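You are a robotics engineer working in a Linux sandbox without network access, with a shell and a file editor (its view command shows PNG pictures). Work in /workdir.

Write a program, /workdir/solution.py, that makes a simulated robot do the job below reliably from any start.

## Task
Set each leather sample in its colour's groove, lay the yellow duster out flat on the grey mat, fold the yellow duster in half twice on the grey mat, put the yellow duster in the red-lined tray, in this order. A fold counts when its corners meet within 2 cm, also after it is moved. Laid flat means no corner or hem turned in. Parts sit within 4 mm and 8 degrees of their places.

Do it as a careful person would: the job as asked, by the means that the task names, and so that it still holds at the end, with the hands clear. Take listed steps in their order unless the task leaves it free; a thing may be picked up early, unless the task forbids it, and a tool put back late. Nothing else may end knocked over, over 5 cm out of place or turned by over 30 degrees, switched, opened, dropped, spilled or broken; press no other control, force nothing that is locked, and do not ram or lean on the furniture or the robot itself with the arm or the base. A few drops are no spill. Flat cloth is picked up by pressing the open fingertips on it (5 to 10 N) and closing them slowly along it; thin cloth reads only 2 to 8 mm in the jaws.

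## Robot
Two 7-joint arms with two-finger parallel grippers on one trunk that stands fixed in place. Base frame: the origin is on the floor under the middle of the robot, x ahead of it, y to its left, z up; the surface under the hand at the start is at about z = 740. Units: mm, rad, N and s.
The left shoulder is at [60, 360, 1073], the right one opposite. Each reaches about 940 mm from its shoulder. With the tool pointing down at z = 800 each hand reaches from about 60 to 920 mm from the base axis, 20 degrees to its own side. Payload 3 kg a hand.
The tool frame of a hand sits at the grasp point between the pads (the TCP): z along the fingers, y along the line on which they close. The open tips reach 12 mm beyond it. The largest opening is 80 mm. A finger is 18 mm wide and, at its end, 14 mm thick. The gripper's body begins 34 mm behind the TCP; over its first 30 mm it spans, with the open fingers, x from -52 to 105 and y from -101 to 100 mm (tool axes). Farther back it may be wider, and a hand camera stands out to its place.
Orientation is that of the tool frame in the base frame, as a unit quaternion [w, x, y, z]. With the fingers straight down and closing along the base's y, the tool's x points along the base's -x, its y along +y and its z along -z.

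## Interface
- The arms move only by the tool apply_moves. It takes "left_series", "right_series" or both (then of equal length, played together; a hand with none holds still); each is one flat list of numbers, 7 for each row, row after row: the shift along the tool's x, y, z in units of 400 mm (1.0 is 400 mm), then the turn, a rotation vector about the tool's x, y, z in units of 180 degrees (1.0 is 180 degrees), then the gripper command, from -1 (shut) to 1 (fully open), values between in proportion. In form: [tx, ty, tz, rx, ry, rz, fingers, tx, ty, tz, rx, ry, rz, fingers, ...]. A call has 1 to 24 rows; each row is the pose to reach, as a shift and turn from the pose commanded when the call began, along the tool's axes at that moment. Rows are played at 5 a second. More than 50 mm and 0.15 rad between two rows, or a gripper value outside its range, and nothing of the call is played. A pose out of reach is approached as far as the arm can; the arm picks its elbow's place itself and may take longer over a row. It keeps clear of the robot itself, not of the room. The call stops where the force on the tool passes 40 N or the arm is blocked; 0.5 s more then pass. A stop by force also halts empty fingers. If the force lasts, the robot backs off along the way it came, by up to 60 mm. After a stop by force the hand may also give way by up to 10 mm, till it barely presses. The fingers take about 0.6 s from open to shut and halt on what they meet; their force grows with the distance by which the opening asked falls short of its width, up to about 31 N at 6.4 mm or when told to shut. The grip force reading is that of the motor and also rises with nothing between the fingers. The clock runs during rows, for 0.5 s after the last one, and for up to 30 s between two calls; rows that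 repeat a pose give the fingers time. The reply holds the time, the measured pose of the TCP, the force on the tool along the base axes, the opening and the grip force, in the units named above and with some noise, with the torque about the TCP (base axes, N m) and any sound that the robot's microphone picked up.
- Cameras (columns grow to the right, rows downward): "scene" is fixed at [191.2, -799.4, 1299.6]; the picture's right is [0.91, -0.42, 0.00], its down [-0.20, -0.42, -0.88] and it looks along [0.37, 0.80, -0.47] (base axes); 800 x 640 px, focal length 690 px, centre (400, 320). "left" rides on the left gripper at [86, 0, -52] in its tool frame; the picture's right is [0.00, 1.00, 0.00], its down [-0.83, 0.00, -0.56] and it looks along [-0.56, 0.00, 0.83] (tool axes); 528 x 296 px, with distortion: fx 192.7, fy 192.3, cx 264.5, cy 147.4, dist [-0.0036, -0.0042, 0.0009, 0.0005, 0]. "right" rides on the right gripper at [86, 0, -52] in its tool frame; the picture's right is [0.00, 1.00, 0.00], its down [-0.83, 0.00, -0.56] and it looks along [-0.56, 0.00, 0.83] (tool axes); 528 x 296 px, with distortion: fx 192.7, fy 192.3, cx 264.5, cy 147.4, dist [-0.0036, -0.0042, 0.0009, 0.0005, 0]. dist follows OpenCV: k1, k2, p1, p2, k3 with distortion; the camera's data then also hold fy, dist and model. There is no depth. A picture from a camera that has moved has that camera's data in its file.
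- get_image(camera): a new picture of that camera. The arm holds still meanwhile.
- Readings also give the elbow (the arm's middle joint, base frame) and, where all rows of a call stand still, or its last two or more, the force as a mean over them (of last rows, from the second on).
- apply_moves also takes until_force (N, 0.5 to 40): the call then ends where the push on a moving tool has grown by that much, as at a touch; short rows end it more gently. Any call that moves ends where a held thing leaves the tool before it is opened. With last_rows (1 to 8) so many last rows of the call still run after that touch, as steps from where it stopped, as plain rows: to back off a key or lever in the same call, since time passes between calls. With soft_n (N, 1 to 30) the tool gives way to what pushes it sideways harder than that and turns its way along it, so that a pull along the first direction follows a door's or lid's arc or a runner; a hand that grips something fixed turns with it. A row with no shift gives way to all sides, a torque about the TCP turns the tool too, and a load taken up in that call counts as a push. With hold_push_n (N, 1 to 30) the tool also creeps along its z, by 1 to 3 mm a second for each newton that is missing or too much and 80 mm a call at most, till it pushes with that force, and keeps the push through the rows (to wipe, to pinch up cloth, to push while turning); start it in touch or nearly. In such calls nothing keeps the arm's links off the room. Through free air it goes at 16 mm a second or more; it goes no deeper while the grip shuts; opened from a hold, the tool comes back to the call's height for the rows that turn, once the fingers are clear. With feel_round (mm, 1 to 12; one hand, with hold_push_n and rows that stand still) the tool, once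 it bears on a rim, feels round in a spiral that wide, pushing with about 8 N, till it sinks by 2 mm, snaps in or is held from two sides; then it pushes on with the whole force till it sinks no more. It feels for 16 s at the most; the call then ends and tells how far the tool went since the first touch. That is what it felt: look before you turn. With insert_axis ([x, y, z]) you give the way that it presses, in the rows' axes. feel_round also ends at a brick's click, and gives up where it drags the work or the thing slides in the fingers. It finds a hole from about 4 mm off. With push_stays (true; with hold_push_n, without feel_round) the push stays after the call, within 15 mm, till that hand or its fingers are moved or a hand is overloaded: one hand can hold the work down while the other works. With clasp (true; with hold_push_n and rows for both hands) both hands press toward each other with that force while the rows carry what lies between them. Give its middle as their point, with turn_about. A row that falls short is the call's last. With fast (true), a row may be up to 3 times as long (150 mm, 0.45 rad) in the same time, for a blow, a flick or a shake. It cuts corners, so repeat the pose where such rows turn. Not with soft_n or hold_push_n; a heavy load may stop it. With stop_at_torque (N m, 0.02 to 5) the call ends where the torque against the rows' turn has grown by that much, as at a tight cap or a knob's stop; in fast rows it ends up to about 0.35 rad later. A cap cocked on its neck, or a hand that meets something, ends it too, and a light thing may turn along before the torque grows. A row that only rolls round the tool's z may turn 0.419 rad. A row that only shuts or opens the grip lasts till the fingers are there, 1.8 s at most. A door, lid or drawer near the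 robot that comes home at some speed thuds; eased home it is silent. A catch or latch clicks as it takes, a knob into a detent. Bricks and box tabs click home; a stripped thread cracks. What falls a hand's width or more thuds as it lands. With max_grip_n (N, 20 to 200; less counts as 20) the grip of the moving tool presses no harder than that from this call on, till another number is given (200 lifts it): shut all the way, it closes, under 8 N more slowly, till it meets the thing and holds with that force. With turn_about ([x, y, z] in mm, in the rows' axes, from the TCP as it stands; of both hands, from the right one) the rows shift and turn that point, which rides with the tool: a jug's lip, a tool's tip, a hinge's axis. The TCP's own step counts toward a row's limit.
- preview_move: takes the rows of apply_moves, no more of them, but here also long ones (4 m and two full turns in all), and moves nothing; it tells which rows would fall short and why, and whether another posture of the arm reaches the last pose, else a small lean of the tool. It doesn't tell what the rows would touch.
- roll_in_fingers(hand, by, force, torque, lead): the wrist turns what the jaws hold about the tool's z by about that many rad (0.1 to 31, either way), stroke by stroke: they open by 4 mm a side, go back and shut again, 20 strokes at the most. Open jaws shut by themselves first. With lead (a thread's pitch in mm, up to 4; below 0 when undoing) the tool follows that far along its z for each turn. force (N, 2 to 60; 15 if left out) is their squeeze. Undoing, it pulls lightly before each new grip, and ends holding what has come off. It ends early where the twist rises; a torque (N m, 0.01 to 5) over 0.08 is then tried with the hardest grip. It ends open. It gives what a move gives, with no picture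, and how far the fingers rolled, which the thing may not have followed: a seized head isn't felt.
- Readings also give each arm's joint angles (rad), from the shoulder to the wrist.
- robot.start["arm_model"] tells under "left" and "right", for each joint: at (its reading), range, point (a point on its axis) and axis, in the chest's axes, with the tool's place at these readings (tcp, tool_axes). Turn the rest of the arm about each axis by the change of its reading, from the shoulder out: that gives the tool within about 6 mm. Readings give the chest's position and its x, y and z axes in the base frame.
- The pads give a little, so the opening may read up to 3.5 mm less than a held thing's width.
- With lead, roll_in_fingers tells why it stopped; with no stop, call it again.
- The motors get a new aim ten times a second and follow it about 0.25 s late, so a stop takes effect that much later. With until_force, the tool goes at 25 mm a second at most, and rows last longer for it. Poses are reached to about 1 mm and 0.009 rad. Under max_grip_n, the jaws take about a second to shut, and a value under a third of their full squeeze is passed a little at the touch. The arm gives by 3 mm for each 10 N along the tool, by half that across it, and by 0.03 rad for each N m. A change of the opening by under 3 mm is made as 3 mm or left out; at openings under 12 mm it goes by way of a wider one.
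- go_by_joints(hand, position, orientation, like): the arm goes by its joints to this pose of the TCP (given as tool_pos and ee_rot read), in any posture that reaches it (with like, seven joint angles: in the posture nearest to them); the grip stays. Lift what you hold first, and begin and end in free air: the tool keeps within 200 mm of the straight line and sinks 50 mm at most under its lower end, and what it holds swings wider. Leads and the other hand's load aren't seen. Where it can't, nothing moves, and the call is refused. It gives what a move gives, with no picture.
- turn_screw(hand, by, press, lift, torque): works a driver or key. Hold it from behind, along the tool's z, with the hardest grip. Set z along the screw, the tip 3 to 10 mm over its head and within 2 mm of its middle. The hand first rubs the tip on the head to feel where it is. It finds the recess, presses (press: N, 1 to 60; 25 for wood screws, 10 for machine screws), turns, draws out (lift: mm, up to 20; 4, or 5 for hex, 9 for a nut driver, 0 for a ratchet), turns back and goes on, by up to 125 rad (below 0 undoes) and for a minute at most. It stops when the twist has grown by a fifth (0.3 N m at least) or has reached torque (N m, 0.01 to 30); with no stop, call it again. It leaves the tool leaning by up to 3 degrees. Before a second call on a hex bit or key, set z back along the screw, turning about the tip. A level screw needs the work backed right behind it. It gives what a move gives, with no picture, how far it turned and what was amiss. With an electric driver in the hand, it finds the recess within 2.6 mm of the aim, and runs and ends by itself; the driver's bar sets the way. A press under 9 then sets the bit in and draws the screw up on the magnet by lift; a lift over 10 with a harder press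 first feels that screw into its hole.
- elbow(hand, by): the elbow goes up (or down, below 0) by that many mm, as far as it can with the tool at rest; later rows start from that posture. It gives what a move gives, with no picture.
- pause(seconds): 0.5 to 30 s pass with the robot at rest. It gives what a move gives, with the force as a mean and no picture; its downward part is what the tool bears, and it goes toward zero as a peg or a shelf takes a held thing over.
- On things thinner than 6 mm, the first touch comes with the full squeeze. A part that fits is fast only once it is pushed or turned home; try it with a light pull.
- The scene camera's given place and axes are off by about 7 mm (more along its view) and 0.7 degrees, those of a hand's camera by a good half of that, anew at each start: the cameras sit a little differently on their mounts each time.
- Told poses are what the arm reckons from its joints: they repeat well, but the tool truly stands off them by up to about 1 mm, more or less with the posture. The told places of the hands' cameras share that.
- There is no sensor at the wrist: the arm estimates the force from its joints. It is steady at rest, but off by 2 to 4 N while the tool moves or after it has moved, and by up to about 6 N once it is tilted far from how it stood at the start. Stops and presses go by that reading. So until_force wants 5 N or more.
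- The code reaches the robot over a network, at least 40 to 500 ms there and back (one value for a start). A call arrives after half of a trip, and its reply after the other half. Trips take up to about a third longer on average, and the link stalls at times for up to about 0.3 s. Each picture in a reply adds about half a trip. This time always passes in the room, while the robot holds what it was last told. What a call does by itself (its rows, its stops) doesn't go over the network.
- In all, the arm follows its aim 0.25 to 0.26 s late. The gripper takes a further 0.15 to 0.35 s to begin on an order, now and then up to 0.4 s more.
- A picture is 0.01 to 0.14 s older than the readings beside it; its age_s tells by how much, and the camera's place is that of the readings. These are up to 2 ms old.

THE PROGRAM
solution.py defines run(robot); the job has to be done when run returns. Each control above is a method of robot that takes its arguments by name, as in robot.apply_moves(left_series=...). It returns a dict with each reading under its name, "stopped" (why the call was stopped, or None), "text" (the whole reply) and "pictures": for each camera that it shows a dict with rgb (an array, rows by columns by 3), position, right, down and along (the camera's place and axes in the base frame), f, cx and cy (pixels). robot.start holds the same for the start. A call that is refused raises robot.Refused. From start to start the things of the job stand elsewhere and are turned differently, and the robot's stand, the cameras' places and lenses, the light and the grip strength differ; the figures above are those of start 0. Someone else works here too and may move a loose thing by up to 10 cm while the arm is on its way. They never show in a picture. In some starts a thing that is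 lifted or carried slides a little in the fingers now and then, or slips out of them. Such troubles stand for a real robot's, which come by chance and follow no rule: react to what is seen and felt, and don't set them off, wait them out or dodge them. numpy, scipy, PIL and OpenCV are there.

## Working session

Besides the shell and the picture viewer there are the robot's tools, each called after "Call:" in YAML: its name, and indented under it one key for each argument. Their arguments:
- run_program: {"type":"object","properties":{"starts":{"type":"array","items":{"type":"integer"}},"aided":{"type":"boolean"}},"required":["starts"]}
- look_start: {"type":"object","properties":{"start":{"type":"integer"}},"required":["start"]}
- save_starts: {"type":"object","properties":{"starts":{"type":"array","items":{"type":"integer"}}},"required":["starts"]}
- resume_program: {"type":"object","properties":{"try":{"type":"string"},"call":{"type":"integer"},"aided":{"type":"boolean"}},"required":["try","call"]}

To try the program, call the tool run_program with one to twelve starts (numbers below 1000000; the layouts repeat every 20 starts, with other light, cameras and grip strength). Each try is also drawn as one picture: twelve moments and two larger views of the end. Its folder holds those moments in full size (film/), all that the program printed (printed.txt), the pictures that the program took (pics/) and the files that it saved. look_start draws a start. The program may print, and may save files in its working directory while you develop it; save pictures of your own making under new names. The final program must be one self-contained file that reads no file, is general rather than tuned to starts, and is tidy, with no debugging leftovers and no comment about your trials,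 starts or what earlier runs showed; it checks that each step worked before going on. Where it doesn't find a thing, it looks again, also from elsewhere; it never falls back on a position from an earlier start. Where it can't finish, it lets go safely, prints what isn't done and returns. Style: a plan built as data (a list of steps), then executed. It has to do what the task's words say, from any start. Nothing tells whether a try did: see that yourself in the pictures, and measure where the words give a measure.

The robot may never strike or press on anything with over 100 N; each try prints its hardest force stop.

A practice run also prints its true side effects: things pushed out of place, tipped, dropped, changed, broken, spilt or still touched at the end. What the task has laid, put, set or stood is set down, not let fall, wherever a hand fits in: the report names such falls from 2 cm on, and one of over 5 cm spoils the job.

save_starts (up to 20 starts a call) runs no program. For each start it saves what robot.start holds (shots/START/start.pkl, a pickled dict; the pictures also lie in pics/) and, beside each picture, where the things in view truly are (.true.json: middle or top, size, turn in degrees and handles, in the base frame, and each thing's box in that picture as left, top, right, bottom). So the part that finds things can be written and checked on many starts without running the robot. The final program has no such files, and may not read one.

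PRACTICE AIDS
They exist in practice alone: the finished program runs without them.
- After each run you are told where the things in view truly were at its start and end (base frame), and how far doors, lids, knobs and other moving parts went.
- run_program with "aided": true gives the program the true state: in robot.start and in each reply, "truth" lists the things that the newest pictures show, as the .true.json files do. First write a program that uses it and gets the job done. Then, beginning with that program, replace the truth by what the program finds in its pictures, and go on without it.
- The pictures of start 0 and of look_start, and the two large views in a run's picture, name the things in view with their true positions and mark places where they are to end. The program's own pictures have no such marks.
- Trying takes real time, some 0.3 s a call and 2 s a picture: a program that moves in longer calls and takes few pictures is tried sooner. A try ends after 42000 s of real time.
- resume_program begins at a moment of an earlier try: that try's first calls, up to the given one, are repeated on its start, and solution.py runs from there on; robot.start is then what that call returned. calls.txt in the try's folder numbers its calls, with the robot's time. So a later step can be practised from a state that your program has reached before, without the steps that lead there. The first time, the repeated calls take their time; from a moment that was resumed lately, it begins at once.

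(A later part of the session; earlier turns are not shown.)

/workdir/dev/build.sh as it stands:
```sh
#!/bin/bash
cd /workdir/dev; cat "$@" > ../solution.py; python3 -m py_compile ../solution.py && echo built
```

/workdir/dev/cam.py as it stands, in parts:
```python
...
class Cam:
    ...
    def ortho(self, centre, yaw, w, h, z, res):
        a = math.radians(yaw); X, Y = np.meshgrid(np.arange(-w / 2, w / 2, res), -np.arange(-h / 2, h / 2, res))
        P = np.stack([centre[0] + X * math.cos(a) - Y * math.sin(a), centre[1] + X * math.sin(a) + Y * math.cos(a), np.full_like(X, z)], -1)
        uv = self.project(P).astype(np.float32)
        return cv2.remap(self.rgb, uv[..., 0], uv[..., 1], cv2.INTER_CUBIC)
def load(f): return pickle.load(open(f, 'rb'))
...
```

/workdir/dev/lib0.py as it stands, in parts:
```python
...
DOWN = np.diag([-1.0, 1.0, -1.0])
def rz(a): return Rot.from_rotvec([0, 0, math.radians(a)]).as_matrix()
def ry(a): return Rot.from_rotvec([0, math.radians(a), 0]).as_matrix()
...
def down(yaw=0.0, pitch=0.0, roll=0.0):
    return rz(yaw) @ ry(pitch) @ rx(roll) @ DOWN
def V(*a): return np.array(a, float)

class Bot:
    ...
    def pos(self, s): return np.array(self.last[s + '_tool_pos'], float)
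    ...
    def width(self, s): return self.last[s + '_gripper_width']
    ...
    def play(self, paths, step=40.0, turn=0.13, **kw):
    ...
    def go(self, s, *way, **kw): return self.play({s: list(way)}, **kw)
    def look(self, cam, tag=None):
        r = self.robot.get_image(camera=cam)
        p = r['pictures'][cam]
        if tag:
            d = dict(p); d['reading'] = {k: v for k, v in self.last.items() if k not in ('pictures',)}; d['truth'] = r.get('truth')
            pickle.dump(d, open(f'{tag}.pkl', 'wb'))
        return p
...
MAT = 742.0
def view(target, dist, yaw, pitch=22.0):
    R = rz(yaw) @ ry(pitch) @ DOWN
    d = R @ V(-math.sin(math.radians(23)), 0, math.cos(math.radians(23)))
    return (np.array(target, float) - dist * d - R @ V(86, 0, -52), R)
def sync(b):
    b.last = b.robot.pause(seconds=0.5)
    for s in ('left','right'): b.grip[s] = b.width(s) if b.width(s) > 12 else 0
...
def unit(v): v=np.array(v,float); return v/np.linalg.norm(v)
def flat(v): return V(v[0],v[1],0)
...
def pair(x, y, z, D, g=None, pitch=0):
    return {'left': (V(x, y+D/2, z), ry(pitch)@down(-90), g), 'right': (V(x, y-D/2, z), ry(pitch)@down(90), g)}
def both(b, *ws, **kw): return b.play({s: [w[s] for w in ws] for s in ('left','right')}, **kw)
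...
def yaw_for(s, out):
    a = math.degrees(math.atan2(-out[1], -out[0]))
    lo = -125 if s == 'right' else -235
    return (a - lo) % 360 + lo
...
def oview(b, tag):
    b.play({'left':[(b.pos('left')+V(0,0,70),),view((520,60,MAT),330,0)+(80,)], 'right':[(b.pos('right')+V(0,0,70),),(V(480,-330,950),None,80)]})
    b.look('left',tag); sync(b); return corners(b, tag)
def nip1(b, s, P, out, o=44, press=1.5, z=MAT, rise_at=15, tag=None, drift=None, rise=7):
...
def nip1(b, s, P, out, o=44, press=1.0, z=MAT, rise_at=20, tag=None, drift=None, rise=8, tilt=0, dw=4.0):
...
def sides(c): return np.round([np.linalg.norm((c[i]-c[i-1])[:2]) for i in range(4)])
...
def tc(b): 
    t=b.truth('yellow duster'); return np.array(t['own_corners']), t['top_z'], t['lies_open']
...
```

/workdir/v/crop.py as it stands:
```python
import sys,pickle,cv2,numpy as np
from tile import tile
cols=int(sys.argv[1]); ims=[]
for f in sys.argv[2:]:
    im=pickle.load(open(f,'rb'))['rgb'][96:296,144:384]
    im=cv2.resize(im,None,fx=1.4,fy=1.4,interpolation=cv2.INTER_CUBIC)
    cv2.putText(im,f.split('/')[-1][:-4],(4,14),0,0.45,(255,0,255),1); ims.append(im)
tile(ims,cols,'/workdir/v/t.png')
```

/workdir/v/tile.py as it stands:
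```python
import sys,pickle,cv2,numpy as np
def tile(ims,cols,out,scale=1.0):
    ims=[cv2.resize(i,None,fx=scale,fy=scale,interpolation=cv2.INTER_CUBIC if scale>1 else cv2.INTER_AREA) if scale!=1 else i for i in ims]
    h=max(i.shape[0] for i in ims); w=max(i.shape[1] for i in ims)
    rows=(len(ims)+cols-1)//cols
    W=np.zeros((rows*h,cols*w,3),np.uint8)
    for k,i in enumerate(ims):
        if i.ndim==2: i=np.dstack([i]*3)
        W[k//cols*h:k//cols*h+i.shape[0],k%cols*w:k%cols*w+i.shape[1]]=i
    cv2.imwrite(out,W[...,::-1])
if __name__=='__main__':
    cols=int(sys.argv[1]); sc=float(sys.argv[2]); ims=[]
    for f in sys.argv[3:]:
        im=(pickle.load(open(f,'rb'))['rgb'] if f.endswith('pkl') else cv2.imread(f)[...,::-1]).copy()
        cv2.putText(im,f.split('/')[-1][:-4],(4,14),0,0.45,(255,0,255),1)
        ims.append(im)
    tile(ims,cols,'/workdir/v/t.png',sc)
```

View /workdir/v/t.png

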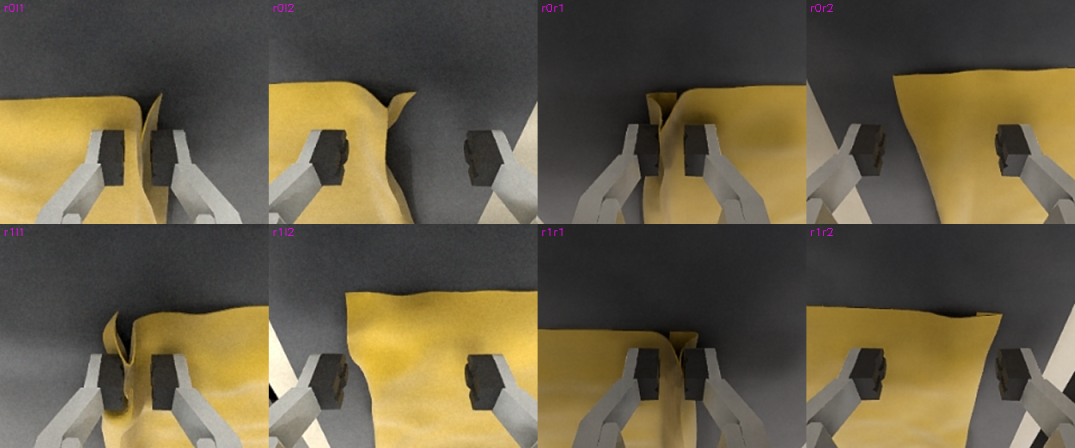

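```bash
cd /workdir; cat >> dev/lib0.py <<'EOF'
def touch(b, s, p, R, z):
    for k in range(4):
        b.go(s, (V(p[0],p[1],z+9), R), until_force=5, step=2)
        if b.pos(s)[2] < z+17: break
    return b.pos(s)
def slide(b, c, i, j, dist, tag, z=MAT, apart=6):
    e = unit(flat(c[i]-c[j])); n = V(e[1],-e[0],0); n *= np.sign(n@(c.mean(0)-c[i]))
    W={s:(flat(c[k])-18*d+22*n, down(yaw_for(s,d)),d) for s,k,d in (('left',i,e),('right',j,-e))}
    b.play({s:[(V(*b.pos(s)[:2],max(b.pos(s)[2],z+50)),),(p+V(0,0,z+50),R,0),(p+V(0,0,z+20),)] for s,(p,R,d) in W.items()})
    Q={s:touch(b,s,p,R,z)-V(0,0,0.5) for s,(p,R,d) in W.items()}
    b.play({s:[(Q[s]-n*10+d*apart,R),(Q[s]-n*dist+d*apart,),(Q[s]-n*dist+d*apart+V(0,0,25),)] for s,(p,R,d) in W.items()},step=8)
    c,top,op=tc(b); print(tag,c.tolist(),sides(c),top,op,b.last['time_s']); return c
def lay_round(b, c, i, j, tag, C=V(517,60,0), over=30):
    e = unit(flat(c[i]-c[j])); n = V(e[1],-e[0],0); n *= np.sign(n@(c.mean(0)-c[i]))
    for s,k,d in (('left',i,e),('right',j,-e)):
        if not nip1(b,s,c[k]-16*d+12*n,d,44,tag=tag,drift=0.75*n): print('MISS',s,b.width(s)); return False
    D=min(np.linalg.norm(b.pos('left')-b.pos('right'))+2,262); u=-np.sign(n[0])
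    def pr(x,z,g=None,D=D): return pair(C[0]+u*x,C[1],z,D,g)
    end=148-30+over
    both(b,pr(70,830),pr(-20,950),pr(end-330,1035),step=30)
    both(b,pr(end-40,778),pr(end,763),step=22)
    both(b,pr(end+2,763,15),pr(end+4,763,40),pr(end+30,761,60),pr(end+45,761,60),pr(end+45,790,60),step=10)
    for s in ('left','right'): b.look(s,tag+s[0]+'1')
    c,top,op=tc(b); print(tag,c.tolist(),sides(c),top,op,b.last['time_s']); return True
EOF
cat > dev/e17.py <<'EOF'
def run(robot):
    b = Bot(robot); sync(b); t0=time.time()
    b.look('left'); sync(b)
    b.play({'left':[(V(520,260,850),down(-90))], 'right':[(V(520,-200,850),down(90))]})
    c=slide(b,tc(b)[0],0,1,50,'s'); oview(b,'z')
    b.play({'left':[(V(520,260,850),down(-90))], 'right':[(V(520,-200,850),down(90))]})
    for k in range(3):
        c,_,_=tc(b)
        if not lay_round(b,c,*((0,1),(3,2))[k%2],'r%d'%k): break
        slide(b,tc(b)[0],*((3,2),(0,1))[k%2],70,'s%d'%k); oview(b,'z%d'%k)
        b.play({'left':[(V(520,260,850),down(-90))], 'right':[(V(520,-200,850),down(90))]})
    print(time.time()-t0)
EOF
dev/build.sh lib0.py e17.py; cat > dev/tr.py <<'EOF'
import json,glob,numpy as np,math
def things(S):
    T={}
    for f in sorted(glob.glob(f'/workdir/shots/{S}/pics/*.true.json')):
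        d=json.load(open(f)); d=d if isinstance(d,list) else d.get('things',d)
        for t in d: T.setdefault(t['name'],t)
    return T
EOF
cd dev; python3 -c "
from tr import *
T=things(0); print(T['grooved sample board'], T['grey mat'])"
```

```text
built
{'name': 'grooved sample board', 'centre': [410.0, -253.0, 746.0], 'size': [196.0, 128.0, 13.0], 'yaw': -92.0, 'tilt': 0, 'foot_top_z': [740.0, 753.0], 'box': [-4, -4, 48, 67]} {'name': 'grey mat', 'top': [517.0, 60.0, 742.0], 'size': [390.0, 390.0], 'yaw': 90.0}
```

Call:
resume_program:
  try: "017_start0"
  call: 89
  aided: true

```text
start 0: the program ran to its end; ended at 322 s after 75 calls; force stops 0; side effects: none; picture: runs/020_start0/film.png
truly, at the start (base frame, mm): grooved sample board middle [410.0, -253.0, 746.0], turned -92.0 degrees; tan leather sample middle [680.0, -247.0, 745.0], turned -104.0 degrees; black leather sample middle [544.0, -278.0, 745.0], turned -98.0 degrees; red leather sample middle [678.0, -319.0, 745.0], turned 60.0 degrees; teal leather sample middle [543.0, -163.0, 745.0], turned -90.0 degrees; brown studded leather sample middle [561.0, -335.0, 745.0], turned -89.0 degrees; silver glitter leather sample middle [559.0, -234.0, 745.0], turned -80.0 degrees; pink glitter leather sample middle [698.0, -171.0, 746.0], turned 162.0 degrees; yellow duster middle [708.0, 388.0, 757.0], its own corners [[816.0, 420.0, 741.0], [794.0, 338.0, 748.0], [585.0, 387.0, 741.0], [716.0, 471.0, 742.0]], 27% lying open; grey mat top [517.0, 60.0, 742.0], turned 90.0 degrees; cloth tray top [435.0, 366.0, 744.0], turned -92.0 degrees; sample leaflet middle [863.0, -224.0, 873.0], turned -92.0 degrees; red-lined tray middle [435.0, 366.0, 752.0], turned -92.0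 degrees; blue-lined tray middle [682.0, -505.0, 750.0], turned -90.0 degrees; folded teal t-shirt middle [473.0, -502.0, 771.0], turned -89.0 degrees
truly, at the end (base frame, mm): grooved sample board middle [410.0, -253.0, 746.0], turned -92.0 degrees; tan leather sample middle [680.0, -247.0, 745.0], turned -104.0 degrees; black leather sample middle [544.0, -278.0, 745.0], turned -98.0 degrees; red leather sample middle [678.0, -319.0, 745.0], turned 60.0 degrees; teal leather sample middle [543.0, -164.0, 745.0], turned -91.0 degrees; brown studded leather sample middle [561.0, -335.0, 745.0], turned -89.0 degrees; silver glitter leather sample middle [559.0, -234.0, 745.0], turned -80.0 degrees; pink glitter leather sample middle [698.0, -171.0, 746.0], turned 162.0 degrees; yellow duster middle [500.0, 54.0, 743.0], its own corners [[649.0, 202.0, 747.0], [645.0, -96.0, 743.0], [349.0, -94.0, 743.0], [352.0, 201.0, 743.0]], 100% lying open; grey mat top [517.0, 60.0, 742.0], turned 90.0 degrees; cloth tray top [435.0, 366.0, 744.0], turned -92.0 degrees; red-lined tray middle [435.0, 366.0, 752.0], turned -92.0 degrees; folded teal t-shirt middle [476.0, -498.0, 750.0], turned -91.0 degrees; folded teal t-shirt middle [473.0, -502.0, 771.0], turned -89.0 degrees; sample leaflet middle [867.0, -224.0, 873.0], turned -93.0 degrees; blue-lined tray middle [682.0, -505.0, 750.0], turned -90.0 degrees
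s [[678.0, 212.0, 746.0], [675.0, -84.0, 743.0], [380.0, -78.0, 743.0], [385.0, 210.0, 743.0]] [293. 296. 295. 288.] 753.0 1.0 174.9
z T ([[678.0, 212.0, 746.0], [675.0, -84.0, 743.0], [380.0, -78.0, 743.0], [385.0, 210.0, 743.0]], 1.0, 753.0)
r0 [[674.0, 206.0, 743.0], [681.0, -82.0, 743.0], [407.0, -88.0, 743.0], [404.0, 205.0, 743.0]] [270. 288. 274. 293.] 757.0 0.97 209.9
s0 [[652.0, 196.0, 746.0], [641.0, -99.0, 743.0], [346.0, -90.0, 743.0], [356.0, 206.0, 743.0]] [296. 295. 295. 296.] 750.0 1.0 220.1
z0 T ([[652.0, 196.0, 746.0], [641.0, -99.0, 743.0], [346.0, -90.0, 743.0], [356.0, 206.0, 743.0]], 1.0, 750.0)
r1 [[637.0, 206.0, 746.0], [627.0, -91.0, 743.0], [343.0, -82.0, 743.0], [349.0, 198.0, 743.0]] [288. 297. 284. 280.] 757.0 0.98 255.1
s1 [[680.0, 204.0, 745.0], [689.0, -93.0, 743.0], [393.0, -103.0, 743.0], [386.0, 188.0, 743.0]] [294. 297. 296. 291.] 752.0 1.0 265.5
z1 T ([[680.0, 204.0, 745.0], [689.0, -93.0, 743.0], [393.0, -103.0, 743.0], [386.0, 188.0, 743.0]], 1.0, 752.0)
r2 [[671.0, 207.0, 743.0], [678.0, -83.0, 743.0], [406.0, -92.0, 743.0], [404.0, 199.0, 743.0]] [267. 290. 272. 291.] 757.0 0.97 303.2
s2 [[649.0, 202.0, 747.0], [645.0, -96.0, 743.0], [349.0, -94.0, 743.0], [352.0, 201.0, 743.0]] [297. 298. 296. 295.] 750.0 1.0 313.5
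z2 T ([[649.0, 202.0, 747.0], [645.0, -96.0, 743.0], [349.0, -94.0, 743.0], [352.0, 201.0, 743.0]], 1.0, 750.0)
275.69576120376587
```

```bash
cd /workdir/v; cat > ov.py <<'EOF'
import sys,pickle,cv2,numpy as np,os
sys.path.insert(0,'/workdir/dev')
from cam import Cam
from tile import tile
cols=int(sys.argv[1]); ims=[]
for f in sys.argv[2:]:
    if not os.path.exists(f): continue
    im=Cam(pickle.load(open(f,'rb'))).ortho((517,60),-90,440,440,743,1.4).copy()
    cv2.putText(im,f.split('/')[-1][:-4],(4,14),0,0.45,(255,0,255),1); ims.append(im)
tile(ims,cols,'/workdir/v/t.png')
EOF
R=../runs/020_start0; python3 ov.py 4 $R/z.pkl $R/z{0,1,2}.pkl
```

```text
(no output)
```

View /workdir/v/t.png

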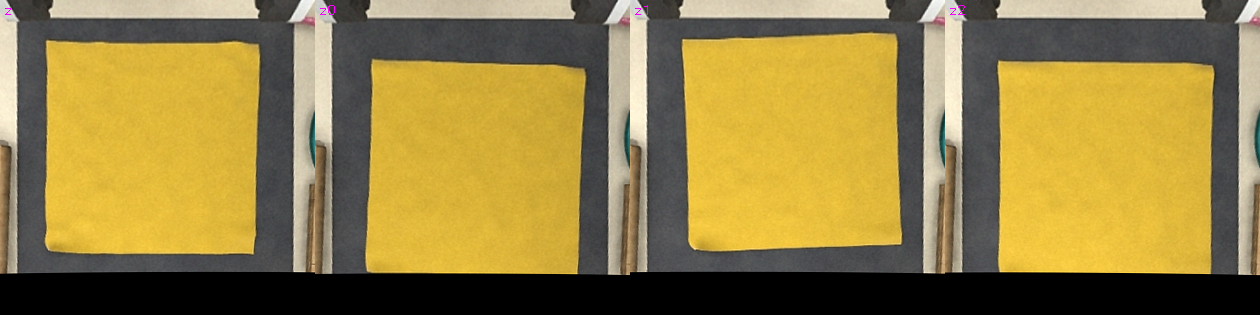

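```bash
cd /workdir; grep -n "pause" runs/020_start0/calls.txt | tail -6; cat >> dev/lib0.py <<'EOF'
def gaps(c): 
    return np.round([np.linalg.norm(c[i]-c[j]) for i,j in ((0,3),(1,2),(0,1),(2,3),(0,2),(1,3))])
def rep(b,tag):
    c,top,op=tc(b); print(tag,c.astype(int).tolist(),gaps(c),top,op,b.last['time_s']); return c
def fold1(b,c,C=V(517,60,0),u=1,o=46):
    k=np.argsort(c[:,1]); Rm=c[k[:2]].mean(0); Lm=c[k[2:]].mean(0); e=unit(flat(Lm-Rm))
    b.play({'left':[(V(520,260,850),down(-90))], 'right':[(V(520,-200,850),down(90))]})
    for s,P,d in (('left',Lm,e),('right',Rm,-e)):
        if not nip1(b,s,P-18*d,d,o,tag='b'): print('MISS',s,b.width(s)); return False
    D=np.linalg.norm(b.pos('left')-b.pos('right'))-1
    def pr(x,z,g=None,D=D): return pair(C[0]+u*x,C[1],z,D,g)
    b.play({s:[(V(*b.pos(s)[:2],905),)] for s in ('left','right')},step=20)
    both(b,pr(-130,905),pr(-130,904),step=20); rep(b,'hang')
    both(b,pr(10,778),pr(55,763),step=15); rep(b,'laid')
    both(b,pr(57,763,15),pr(59,763,40),pr(85,762,60),pr(100,762,60),pr(100,790,60),step=10)
    b.look('left','bl3'); b.look('right','br3'); rep(b,'fold1'); return True
EOF
cat > dev/e18.py <<'EOF'
def run(robot):
    b = Bot(robot); sync(b); t0=time.time()
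    b.look('left'); sync(b); C=V(517,60,0)
    if not fold1(b,tc(b)[0]): return
    c=oview(b,'z1')
    k=np.argsort(c[:,1]); Rm=c[k[:2]].mean(0); Lm=c[k[2:]].mean(0); e=unit(flat(Lm-Rm)); n=V(e[1],-e[0],0)
    P=(Rm+Lm)/2+70*n
    if not nip1(b,'left',P,-n,50,tag='c',z=MAT+1): print('MISS',b.width('left')); return
    print(b.zt,b.width('left')); rep(b,'pinched')
    R=down(0)
    def at(y,z,g=None): return (V(517,60+y,z),R,g)
    b.go('left',(V(*b.pos('left')[:2],905),),at(-130,905),at(-130,904),step=20); rep(b,'hang'); b.look('scene','c_s')
    b.go('left',at(10,780),at(55,766),step=15); rep(b,'laid')
    b.go('left',at(57,766,20),at(59,766,40),at(85,766,60),at(100,766,60),at(100,790,60),step=10); b.look('left','cl3')
    oview(b,'z2'); rep(b,'fold2')
    print(time.time()-t0)
EOF
dev/build.sh lib0.py e18.py; cd dev; python3 - <<'EOF'
from tr import *
for S in range(20):
    T=things(S); P=lambda n:np.array(T[n].get('centre',T[n].get('top'))); m=P('grey mat')
    def box(n,l,w):
        a=math.radians(T[n]['yaw']); R=np.array([[math.cos(a),-math.sin(a)],[math.sin(a),math.cos(a)]])
        return (P(n)-m)[:2]+np.array([[l,w],[l,-w],[-l,w],[-l,-w]])/2@R.T
    B=box('grooved sample board',196,128); k=B[np.argsort(-B[:,1])[:2]]; k=k[np.argsort(k[:,0])]
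    R=box('red-lined tray',200,200); r=R[np.argsort(R[:,1])[:2]]; r=r[np.argsort(r[:,0])]
    print(S,m[:2].astype(int),'board',k.astype(int).tolist(),'tray',r.astype(int).tolist(), 'leaf',(P('sample leaflet')-m)[:2].astype(int) if 'sample leaflet' in T else None)
EOF
```

```text
90:90 161.7 s pause
92:92 163.1 s pause
100:100 180.0 s pause
121:121 225.3 s pause
142:142 270.5 s pause
163:163 318.7 s pause
built
0 [517  60] board [[-167, -212], [-39, -217]] tray [[-185, 209], [14, 202]] leaf [ 346 -284]
1 [567  60] board [[-198, -221], [-70, -221]] tray [[-197, 230], [3, 230]] leaf [ 344 -211]
2 [517  10] board [[-173, -145], [-47, -165]] tray [[-185, 204], [14, 197]] leaf [ 347 -276]
3 [567  10] board [[-177, -219], [-49, -210]] tray [[-179, 205], [20, 212]] leaf [ 353 -217]
4 [ 517 -140] board [[-183, -219], [-55, -212]] tray [[-182, 223], [18, 223]] leaf None
5 [567  10] board [[-179, -118], [-53, -138]] tray [[-177, 197], [22, 204]] leaf [ 349 -215]
6 [467 -90] board [[-202, -141], [-75, -119]] tray [[-181, 197], [18, 194]] leaf [ 349 -215]
7 [467  10] board [[-161, -220], [-33, -220]] tray [[-191, 225], [8, 222]] leaf [ 338 -242]
8 [617  10] board [[-197, -138], [-76, -96]] tray [[-186, 230], [13, 227]] leaf None
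9 [467  10] board [[-192, -214], [-64, -214]] tray [[-181, 199], [18, 196]] leaf [ 355 -174]
10 [467  10] board [[-160, -214], [-32, -211]] tray [[-199, 215], [1, 215]] leaf [ 360 -241]
11 [517 -40] board [[-182, -214], [-54, -221]] tray [[-199, 231], [1, 231]] leaf [ 354 -218]
12 [467  60] board [[-198, -135], [-76, -98]] tray [[-186, 213], [12, 227]] leaf [ 350 -233]
13 [467 -40] board [[-153, -128], [-29, -161]] tray [[-204, 220], [-5, 206]] leaf [ 346 -221]
14 [567 -90] board [[-200, -222], [-72, -213]] tray [[-190, 200], [9, 197]] leaf [ 355 -228]
15 [567 -90] board [[-144, -216], [-16, -221]] tray [[-187, 233], [13, 233]] leaf [ 351 -189]
16 [567 -40] board [[-178, -202], [-52, -222]] tray [[-202, 230], [-3, 206]] leaf None
17 [567  10] board [[-204, -145], [-83, -103]] tray [[-176, 208], [22, 226]] leaf None
18 [567 -40] board [[-184, -214], [-56, -214]] tray [[-188, 225], [11, 228]] leaf [ 367 -288]
19 [517  60] board [[-139, -204], [-12, -221]] tray [[-178, 210], [22, 210]] leaf [ 353 -181]
```

Call:
resume_program:
  try: "020_start0"
  call: 100
  aided: true

```text
start 0: the program ran to its end; ended at 241 s after 33 calls; force stops 0; side effects: none; picture: runs/021_start0/film.png
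truly, at the start (base frame, mm): grooved sample board middle [410.0, -253.0, 746.0], turned -92.0 degrees; tan leather sample middle [680.0, -247.0, 745.0], turned -104.0 degrees; black leather sample middle [544.0, -278.0, 745.0], turned -98.0 degrees; red leather sample middle [678.0, -319.0, 745.0], turned 60.0 degrees; teal leather sample middle [543.0, -163.0, 745.0], turned -90.0 degrees; brown studded leather sample middle [561.0, -335.0, 745.0], turned -89.0 degrees; silver glitter leather sample middle [559.0, -234.0, 745.0], turned -80.0 degrees; pink glitter leather sample middle [698.0, -171.0, 746.0], turned 162.0 degrees; yellow duster middle [708.0, 388.0, 757.0], its own corners [[816.0, 420.0, 741.0], [794.0, 338.0, 748.0], [585.0, 387.0, 741.0], [716.0, 471.0, 742.0]], 27% lying open; grey mat top [517.0, 60.0, 742.0], turned 90.0 degrees; cloth tray top [435.0, 366.0, 744.0], turned -92.0 degrees; sample leaflet middle [863.0, -224.0, 873.0], turned -92.0 degrees; red-lined tray middle [435.0, 366.0, 752.0], turned -92.0 degrees; blue-lined tray middle [682.0, -505.0, 750.0], turned -90.0 degrees; folded teal t-shirt middle [473.0, -502.0, 771.0], turned -89.0 degrees
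truly, at the end (base frame, mm): grooved sample board middle [410.0, -253.0, 746.0], turned -92.0 degrees; tan leather sample middle [680.0, -247.0, 745.0], turned -104.0 degrees; black leather sample middle [544.0, -278.0, 745.0], turned -98.0 degrees; red leather sample middle [678.0, -319.0, 745.0], turned 60.0 degrees; teal leather sample middle [543.0, -164.0, 745.0], turned -91.0 degrees; brown studded leather sample middle [561.0, -335.0, 745.0], turned -89.0 degrees; silver glitter leather sample middle [559.0, -234.0, 745.0], turned -80.0 degrees; pink glitter leather sample middle [698.0, -171.0, 746.0], turned 162.0 degrees; yellow duster middle [512.0, 34.0, 756.0], its own corners [[518.0, 78.0, 743.0], [518.0, -67.0, 756.0], [432.0, -9.0, 753.0], [442.0, -4.0, 754.0]], 27% lying open; grey mat top [517.0, 60.0, 742.0], turned 90.0 degrees; cloth tray top [435.0, 366.0, 744.0], turned -92.0 degrees; folded teal t-shirt middle [473.0, -502.0, 771.0], turned -89.0 degrees; folded teal t-shirt middle [476.0, -498.0, 750.0], turned -91.0 degrees; blue-lined tray middle [682.0, -505.0, 750.0], turned -90.0 degrees; sample leaflet middle [863.0, -224.0, 873.0], turned -92.0 degrees; red-lined tray middle [435.0, 366.0, 752.0], turned -92.0 degrees
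hang [[390, 209, 758], [395, -87, 759], [395, -86, 756], [390, 204, 763]] [  7.   3. 296. 290. 295. 291.] 906.0 0.09 205.6
laid [[440, 209, 743], [445, -89, 747], [440, -86, 747], [442, 206, 744]] [  4.   6. 298. 292. 295. 295.] 765.0 0.48 209.7
fold1 [[440, 209, 743], [446, -89, 746], [441, -86, 747], [443, 206, 744]] [  4.   6. 298. 292. 295. 295.] 754.0 0.51 212.3
z1 T ([[440.0, 209.0, 743.0], [446.0, -89.0, 746.0], [441.0, -86.0, 747.0], [443.0, 206.0, 744.0]], 0.51, 754.0)
755.9 1.8
pinched [[441, 209, 743], [448, -88, 752], [443, -71, 749], [441, 186, 745]] [ 23.  18. 297. 257. 280. 274.] 766.0 0.48 225.9
hang [[520, 76, 747], [514, -69, 754], [451, -71, 757], [444, -54, 768]] [152.  63. 145.  21. 163.  73.] 907.0 0.21 230.0
laid [[518, 78, 743], [518, -67, 756], [435, -10, 753], [442, -6, 753]] [114. 101. 146.   8. 121.  97.] 788.0 0.25 234.3
z2 T ([[518.0, 78.0, 743.0], [518.0, -67.0, 756.0], [432.0, -9.0, 753.0], [442.0, -4.0, 754.0]], 0.27, 787.0)
fold2 [[518, 78, 743], [518, -67, 756], [432, -9, 753], [442, -4, 754]] [112. 104. 146.  11. 123.  99.] 787.0 0.27 240.6
129.59895181655884
```

```bash
cd /workdir/v; R=../runs/021_start0; python3 ov.py 2 $R/z{1,2}.pkl; cp t.png t1.png; python3 crop.py 4 $(ls $R/{bl3,br3,cl0,cl3}.pkl 2>/dev/null); python3 - <<'EOF'
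import cv2,pickle,os
from tile import tile
a=cv2.imread('t1.png')[...,::-1]; b=cv2.imread('t.png')[...,::-1]
f='../runs/021_start0/c_s.pkl'
if os.path.exists(f): a=cv2.hconcat([a,cv2.resize(pickle.load(open(f,'rb'))['rgb'][200:440,180:500],(420,a.shape[0]))])
tile([a,b],1,'t.png')
EOF
```

```text
(no output)
```

View /workdir/v/t.png

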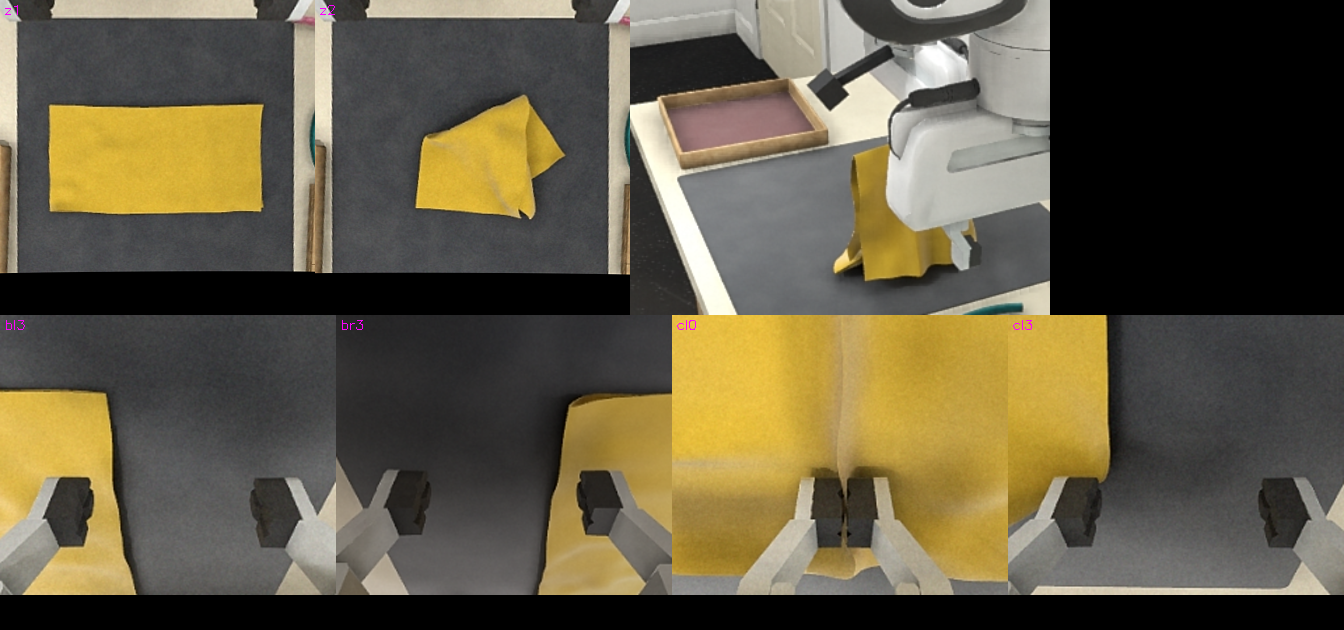

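```bash
cd /workdir; grep -n "pause" runs/021_start0/calls.txt | tail -3; cat >> dev/lib0.py <<'EOF'
def tilted(s,out,tilt=-12): return rz(yaw_for(s,out))@ry(tilt)@DOWN
def fold2(b,c,hem='left',C=V(517,60,0),u=1,o=48,back=14,tag='c',W=149):
    other='right' if hem=='left' else 'left'
    k=np.argsort(c[:,1]); Rm=c[k[:2]].mean(0); Lm=c[k[2:]].mean(0); e=unit(flat(Lm-Rm)); n=V(e[1],-e[0],0)
    H=flat(Rm+Lm)/2; R=tilted(hem,-n); R2=tilted(other,n)
    b.play({hem:[(V(400,260,850) if hem=='left' else V(400,-200,850),R)], other:[(V(620,-200,900) if hem=='left' else V(620,260,900),R2)]})
    p=H+17*n-flat(R[:,2])*12
    b.go(hem,(p+V(0,0,MAT+45),R,o),(p+V(0,0,MAT+22),)); q=touch(b,hem,p,R,MAT+2); print('zt',q[2])
    b.go(hem,(q+back*n,),(q+back*n+V(0,0,10),),step=4); b.look(hem,tag+'p')
    ok=nip1(b,hem,H+13*n,-n,o,tag=tag,tilt=-12,hover=24,z=MAT+1); print(b.zt,b.width(hem)); rep(b,'pinched')
    if not ok: return False
    ok=nip1(b,other,H+(W-14)*n,n,o,tag=tag,tilt=-12,hover=40,z=MAT+2); print(b.zt,b.width(other)); rep(b,'pinched')
    if not ok: return False
    D=np.linalg.norm(b.pos('left')-b.pos('right'))-1; print('D',D)
    def pr(y,z,g=None): return {hem:(V(C[0]-D/2,C[1]+u*y,z),tilted(hem,V(-1,0,0)),g),other:(V(C[0]+D/2,C[1]+u*y,z),tilted(other,V(1,0,0)),g)}
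    b.play({s:[(V(*b.pos(s)[:2],905),)] for s in ('left','right')},step=20)
    both(b,pr(-130,905),pr(-130,904),step=20); rep(b,'hang'); b.look('scene',tag+'_s')
    both(b,pr(10,781),pr(55,767),step=15); rep(b,'laid')
    both(b,pr(57,767,15),pr(59,767,40),pr(85,767,60),pr(100,767,60),pr(100,795,60),step=10)
    b.look('left',tag+'l3'); b.look('right',tag+'r3'); rep(b,'fold2')
    b.play({s:[(b.pos(s)+V(0,90 if s=='left' else -200,80),)] for s in ('left','right')})
    return True
EOF
cat > dev/e19.py <<'EOF'
def run(robot):
    b = Bot(robot); sync(b); t0=time.time()
    b.look('left'); sync(b)
    if fold2(b,tc(b)[0]): oview(b,'z2')
    print(time.time()-t0)
EOF
dev/build.sh lib0.py e19.py
cat > v/mix.py <<'EOF'
import sys,pickle,cv2,numpy as np,os
sys.path.insert(0,'/workdir/dev')
from cam import Cam
from tile import tile
run='/workdir/runs/'+sys.argv[1]+'/'; cols=int(sys.argv[2]); ims=[]
for n in sys.argv[3:]:
    f=run+n+'.pkl'
    if not os.path.exists(f): continue
    d=pickle.load(open(f,'rb'))
    if n[0]=='z': im=Cam(d).ortho((517,60),-90,400,340,743,1.25).copy()
    elif n[0]=='t': im=Cam(d).ortho((435,366),-90,280,238,746,0.875).copy()
    elif d['rgb'].shape[0]>400: im=cv2.resize(d['rgb'][180:452,160:480],(320,272))
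    else: im=cv2.resize(d['rgb'][92:296,144:384],(320,272),interpolation=cv2.INTER_CUBIC)
    cv2.putText(im,n,(4,14),0,0.45,(255,0,255),1); ims.append(im)
tile(ims,cols,'/workdir/v/t.png')
EOF
```

```text
103:103 182.5 s pause
121:121 217.8 s pause
133:133 240.6 s pause
built
```

Call:
resume_program:
  try: "021_start0"
  call: 121
  aided: true

```text
start 0: the program ran to its end; ended at 267 s after 27 calls; force stops 0; side effects: none; picture: runs/022_start0/film.png
truly, at the start (base frame, mm): grooved sample board middle [410.0, -253.0, 746.0], turned -92.0 degrees; tan leather sample middle [680.0, -247.0, 745.0], turned -104.0 degrees; black leather sample middle [544.0, -278.0, 745.0], turned -98.0 degrees; red leather sample middle [678.0, -319.0, 745.0], turned 60.0 degrees; teal leather sample middle [543.0, -163.0, 745.0], turned -90.0 degrees; brown studded leather sample middle [561.0, -335.0, 745.0], turned -89.0 degrees; silver glitter leather sample middle [559.0, -234.0, 745.0], turned -80.0 degrees; pink glitter leather sample middle [698.0, -171.0, 746.0], turned 162.0 degrees; yellow duster middle [708.0, 388.0, 757.0], its own corners [[816.0, 420.0, 741.0], [794.0, 338.0, 748.0], [585.0, 387.0, 741.0], [716.0, 471.0, 742.0]], 27% lying open; grey mat top [517.0, 60.0, 742.0], turned 90.0 degrees; cloth tray top [435.0, 366.0, 744.0], turned -92.0 degrees; sample leaflet middle [863.0, -224.0, 873.0], turned -92.0 degrees; red-lined tray middle [435.0, 366.0, 752.0], turned -92.0 degrees; blue-lined tray middle [682.0, -505.0, 750.0], turned -90.0 degrees; folded teal t-shirt middle [473.0, -502.0, 771.0], turned -89.0 degrees
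truly, at the end (base frame, mm): grooved sample board middle [410.0, -253.0, 746.0], turned -92.0 degrees; tan leather sample middle [680.0, -247.0, 745.0], turned -104.0 degrees; black leather sample middle [544.0, -278.0, 745.0], turned -98.0 degrees; red leather sample middle [678.0, -319.0, 745.0], turned 60.0 degrees; teal leather sample middle [543.0, -164.0, 745.0], turned -91.0 degrees; brown studded leather sample middle [561.0, -335.0, 745.0], turned -89.0 degrees; silver glitter leather sample middle [559.0, -234.0, 745.0], turned -80.0 degrees; pink glitter leather sample middle [698.0, -171.0, 746.0], turned 162.0 degrees; yellow duster middle [525.0, 53.0, 748.0], its own corners [[512.0, 14.0, 743.0], [504.0, -12.0, 742.0], [450.0, -11.0, 743.0], [455.0, 2.0, 752.0]], 27% lying open; grey mat top [517.0, 60.0, 742.0], turned 90.0 degrees; cloth tray top [435.0, 366.0, 744.0], turned -92.0 degrees; folded teal t-shirt middle [473.0, -502.0, 771.0], turned -89.0 degrees; folded teal t-shirt middle [476.0, -498.0, 750.0], turned -91.0 degrees; blue-lined tray middle [682.0, -505.0, 750.0], turned -90.0 degrees; sample leaflet middle [863.0, -224.0, 873.0], turned -92.0 degrees; red-lined tray middle [435.0, 366.0, 752.0], turned -92.0 degrees
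zt 757.7
758.0 1.9
pinched [[440, 209, 743], [447, -89, 751], [432, -68, 745], [434, 184, 744]] [ 26.  26. 298. 252. 277. 273.] 764.0 0.5 237.9
757.1 2.4
pinched [[451, 207, 743], [458, -87, 751], [445, -69, 748], [447, 183, 745]] [ 24.  22. 294. 252. 276. 270.] 769.0 0.48 247.0
D 125.80335169071829
hang [[501, -1, 743], [501, -18, 743], [453, -67, 759], [460, -42, 764]] [62. 70. 17. 26. 83. 52.] 908.0 0.11 253.0
laid [[512, 14, 743], [504, -12, 743], [453, -15, 743], [456, -1, 750]] [58. 51. 27. 16. 66. 50.] 772.0 0.25 258.0
fold2 [[512, 14, 743], [504, -12, 742], [450, -11, 743], [455, 2, 752]] [59. 54. 27. 17. 67. 52.] 767.0 0.27 260.7
z2 T ([[512.0, 14.0, 743.0], [504.0, -12.0, 742.0], [450.0, -11.0, 743.0], [455.0, 2.0, 752.0]], 0.27, 767.0)
100.1692054271698
```

```bash
cd /workdir/v; python3 mix.py 022_start0 4 cp cl0 cr0 c_s cl3 cr3 z2
```

```text
(no output)
```

View /workdir/v/t.png

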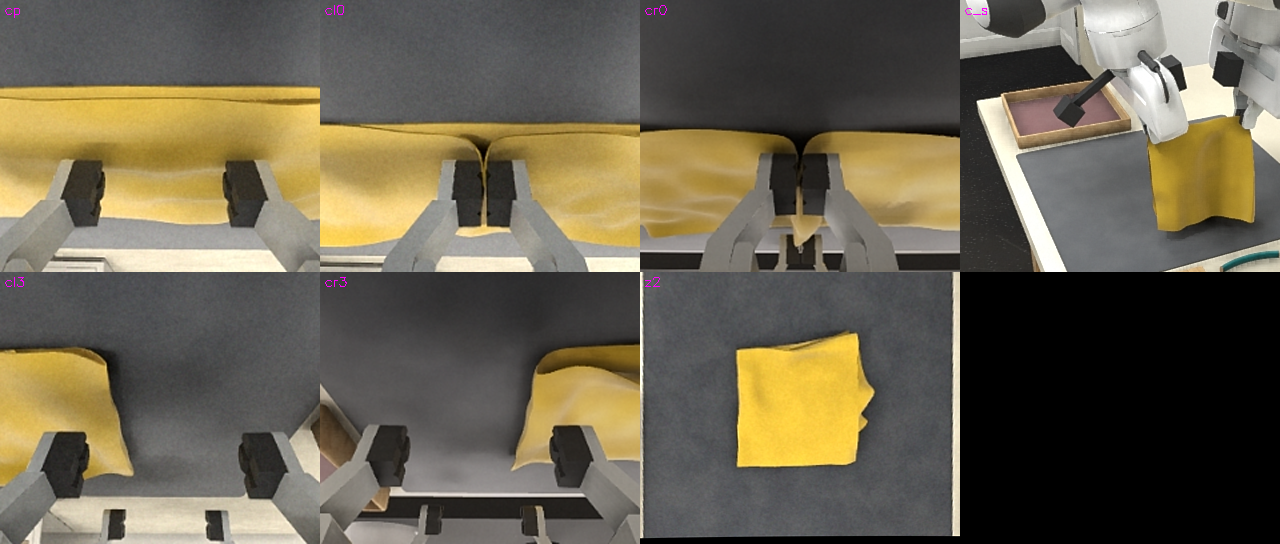

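```bash
cd /workdir; python3 - <<'EOF'
s=open('dev/lib0.py').read()
s=s.replace("b.go(hem,(q+back*n,),(q+back*n+V(0,0,10),),step=4); b.look(hem,tag+'p')","q=q-V(0,0,1); b.go(hem,(q,),(q+back*n,),(q+(back+1)*n,),(q+(back+2)*n,),(q+(back+2)*n+V(0,0,10),),step=4); b.look(hem,tag+'p'); rep(b,'pushed')")
s=s.replace("ok=nip1(b,hem,H+13*n,","ok=nip1(b,hem,H+11*n,").replace("p=H+17*n-flat","p=H+20*n-flat")
open('dev/lib0.py','w').write(s)
EOF
sed -i 's/fold2(b,tc(b)\[0\])/fold2(b,tc(b)[0],back=16)/' dev/e19.py; dev/build.sh lib0.py e19.py
```

```text
built
```

Call:
resume_program:
  try: "021_start0"
  call: 121
  aided: true

```text
start 0: the program ran to its end; ended at 267 s after 27 calls; force stops 0; side effects: none; picture: runs/023_start0/film.png
truly, at the start (base frame, mm): grooved sample board middle [410.0, -253.0, 746.0], turned -92.0 degrees; tan leather sample middle [680.0, -247.0, 745.0], turned -104.0 degrees; black leather sample middle [544.0, -278.0, 745.0], turned -98.0 degrees; red leather sample middle [678.0, -319.0, 745.0], turned 60.0 degrees; teal leather sample middle [543.0, -163.0, 745.0], turned -90.0 degrees; brown studded leather sample middle [561.0, -335.0, 745.0], turned -89.0 degrees; silver glitter leather sample middle [559.0, -234.0, 745.0], turned -80.0 degrees; pink glitter leather sample middle [698.0, -171.0, 746.0], turned 162.0 degrees; yellow duster middle [708.0, 388.0, 757.0], its own corners [[816.0, 420.0, 741.0], [794.0, 338.0, 748.0], [585.0, 387.0, 741.0], [716.0, 471.0, 742.0]], 27% lying open; grey mat top [517.0, 60.0, 742.0], turned 90.0 degrees; cloth tray top [435.0, 366.0, 744.0], turned -92.0 degrees; sample leaflet middle [863.0, -224.0, 873.0], turned -92.0 degrees; red-lined tray middle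 [435.0, 366.0, 752.0], turned -92.0 degrees; blue-lined tray middle [682.0, -505.0, 750.0], turned -90.0 degrees; folded teal t-shirt middle [473.0, -502.0, 771.0], turned -89.0 degrees
truly, at the end (base frame, mm): grooved sample board middle [410.0, -253.0, 746.0], turned -92.0 degrees; tan leather sample middle [680.0, -247.0, 745.0], turned -104.0 degrees; black leather sample middle [544.0, -278.0, 745.0], turned -98.0 degrees; red leather sample middle [678.0, -319.0, 745.0], turned 60.0 degrees; teal leather sample middle [543.0, -164.0, 745.0], turned -91.0 degrees; brown studded leather sample middle [561.0, -335.0, 745.0], turned -89.0 degrees; silver glitter leather sample middle [559.0, -234.0, 745.0], turned -80.0 degrees; pink glitter leather sample middle [698.0, -171.0, 746.0], turned 162.0 degrees; yellow duster middle [512.0, 57.0, 747.0], its own corners [[446.0, -17.0, 745.0], [443.0, -18.0, 748.0], [442.0, -12.0, 749.0], [448.0, -3.0, 742.0]], 26% lying open; grey mat top [517.0, 60.0, 742.0], turned 90.0 degrees; cloth tray top [435.0, 366.0, 744.0], turned -92.0 degrees; folded teal t-shirt middle [473.0, -502.0, 771.0], turned -89.0 degrees; folded teal t-shirt middle [476.0, -498.0, 750.0], turned -91.0 degrees; blue-lined tray middle [682.0, -505.0, 750.0], turned -90.0 degrees; sample leaflet middle [863.0, -224.0, 873.0], turned -92.0 degrees; red-lined tray middle [435.0, 366.0, 752.0], turned -92.0 degrees
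zt 757.7
pushed [[440, 209, 743], [447, -89, 750], [444, -83, 750], [446, 200, 744]] [ 11.   7. 298. 283. 292. 289.] 753.0 0.51 231.8
757.0 2.6
pinched [[425, 191, 743], [432, -74, 747], [430, -69, 747], [430, 183, 745]] [ 10.   5. 265. 252. 260. 257.] 766.0 0.48 238.6
756.0 2.2
pinched [[432, 191, 743], [441, -75, 747], [440, -70, 747], [437, 183, 745]] [ 10.   5. 266. 253. 261. 258.] 770.0 0.46 247.3
D 128.20715924437002
hang [[439, -57, 756], [447, -87, 759], [445, -86, 763], [453, -64, 769]] [20.  5. 31. 24. 30. 26.] 907.0 0.09 253.0
laid [[446, -19, 744], [442, -20, 746], [443, -18, 747], [448, -3, 742]] [16.  2.  5. 17.  4. 18.] 776.0 0.25 257.3
fold2 [[446, -17, 745], [443, -18, 748], [442, -12, 749], [448, -3, 742]] [14.  6.  4. 13.  8. 17.] 769.0 0.26 260.0
z2 T ([[446.0, -17.0, 745.0], [443.0, -18.0, 748.0], [442.0, -12.0, 749.0], [448.0, -3.0, 742.0]], 0.26, 769.0)
103.48030877113342
```

```bash
cd /workdir/v; python3 mix.py 023_start0 4 cp cl0 c_s z2
```

```text
(no output)
```

View /workdir/v/t.png

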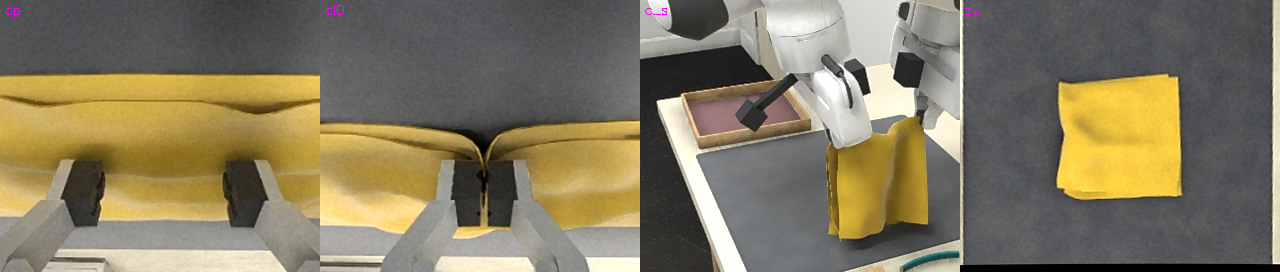

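```bash
cd /workdir; tail -1 runs/023_start0/calls.txt; cat >> dev/lib0.py <<'EOF'
def transfer(b,P,n,T=V(435,366,744),tag='d'):
    # P: middle of the folded edge, n: inward normal
    if not nip1(b,'left',P+12*n,V(-1,0,0)+0*n,48,tag=tag,drift=0.75*n,z=MAT+4,rise_at=24,rise=9): print('MISS',b.width('left')); return False
    print(b.zt,b.width('left')); rep(b,'pinched'); R=down(0)
    def at(y,z,g=None): return (V(T[0],T[1]+y,z),R,g)
    b.go('left',(V(*(b.pos('left')+50*n)[:2],860),),(V(*(b.pos('left')+60*n)[:2],925),),at(-125,925),step=20); rep(b,'hang'); b.look('scene',tag+'_s'); b.look('left',tag+'l1')
    b.go('left',at(-110,895),at(20,785),at(52,770),step=12); rep(b,'laid')
    b.go('left',at(53,770,15),at(54,770,36),at(60,770,36),at(60,820,36),step=10); b.look('left',tag+'l3')
    b.go('left',view(T,260,0)+(80,)); b.look('left','t'); rep(b,'tray')
EOF
cat > dev/e20.py <<'EOF'
def run(robot):
    b = Bot(robot); sync(b); t0=time.time()
    b.look('left'); sync(b)
    transfer(b,V(517,132,0),V(0,-1,0))
    print(time.time()-t0)
EOF
dev/build.sh lib0.py e20.py
```

```text
148 266.5 s pause
built
```

Call:
resume_program:
  try: "023_start0"
  call: 148
  aided: true

```text
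start 0: the program ran to its end; ended at 277 s after 7 calls; force stops 0; side effects: duster is still touched; picture: runs/024_start0/film.png
truly, at the start (base frame, mm): grooved sample board middle [410.0, -253.0, 746.0], turned -92.0 degrees; tan leather sample middle [680.0, -247.0, 745.0], turned -104.0 degrees; black leather sample middle [544.0, -278.0, 745.0], turned -98.0 degrees; red leather sample middle [678.0, -319.0, 745.0], turned 60.0 degrees; teal leather sample middle [543.0, -163.0, 745.0], turned -90.0 degrees; brown studded leather sample middle [561.0, -335.0, 745.0], turned -89.0 degrees; silver glitter leather sample middle [559.0, -234.0, 745.0], turned -80.0 degrees; pink glitter leather sample middle [698.0, -171.0, 746.0], turned 162.0 degrees; yellow duster middle [708.0, 388.0, 757.0], its own corners [[816.0, 420.0, 741.0], [794.0, 338.0, 748.0], [585.0, 387.0, 741.0], [716.0, 471.0, 742.0]], 27% lying open; grey mat top [517.0, 60.0, 742.0], turned 90.0 degrees; cloth tray top [435.0, 366.0, 744.0], turned -92.0 degrees; sample leaflet middle [863.0, -224.0, 873.0], turned -92.0 degrees; red-lined tray middle [435.0, 366.0, 752.0], turned -92.0 degrees; blue-lined tray middle [682.0, -505.0, 750.0], turned -90.0 degrees; folded teal t-shirt middle [473.0, -502.0, 771.0], turned -89.0 degrees
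truly, at the end (base frame, mm): grooved sample board middle [410.0, -253.0, 746.0], turned -92.0 degrees; tan leather sample middle [680.0, -247.0, 745.0], turned -104.0 degrees; black leather sample middle [544.0, -278.0, 745.0], turned -98.0 degrees; red leather sample middle [678.0, -319.0, 745.0], turned 60.0 degrees; teal leather sample middle [543.0, -164.0, 745.0], turned -91.0 degrees; brown studded leather sample middle [561.0, -335.0, 745.0], turned -89.0 degrees; silver glitter leather sample middle [559.0, -234.0, 745.0], turned -80.0 degrees; pink glitter leather sample middle [698.0, -171.0, 746.0], turned 162.0 degrees; yellow duster middle [512.0, 54.0, 747.0], its own corners [[446.0, -20.0, 746.0], [443.0, -20.0, 747.0], [442.0, -11.0, 749.0], [448.0, -4.0, 742.0]], 24% lying open; grey mat top [517.0, 60.0, 742.0], turned 90.0 degrees; cloth tray top [435.0, 366.0, 744.0], turned -92.0 degrees; folded teal t-shirt middle [473.0, -502.0, 771.0], turned -89.0 degrees; folded teal t-shirt middle [476.0, -498.0, 750.0], turned -91.0 degrees; red-lined tray middle [435.0, 366.0, 752.0], turned -92.0 degrees; blue-lined tray middle [682.0, -505.0, 750.0], turned -90.0 degrees; sample leaflet middle [863.0, -224.0, 873.0], turned -92.0 degrees
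MISS 10.7
23.307834148406982
```

```bash
cd /workdir/v; python3 mix.py 024_start0 5 dl0 d_s dl1 dl3 t
```

```text
(no output)
```

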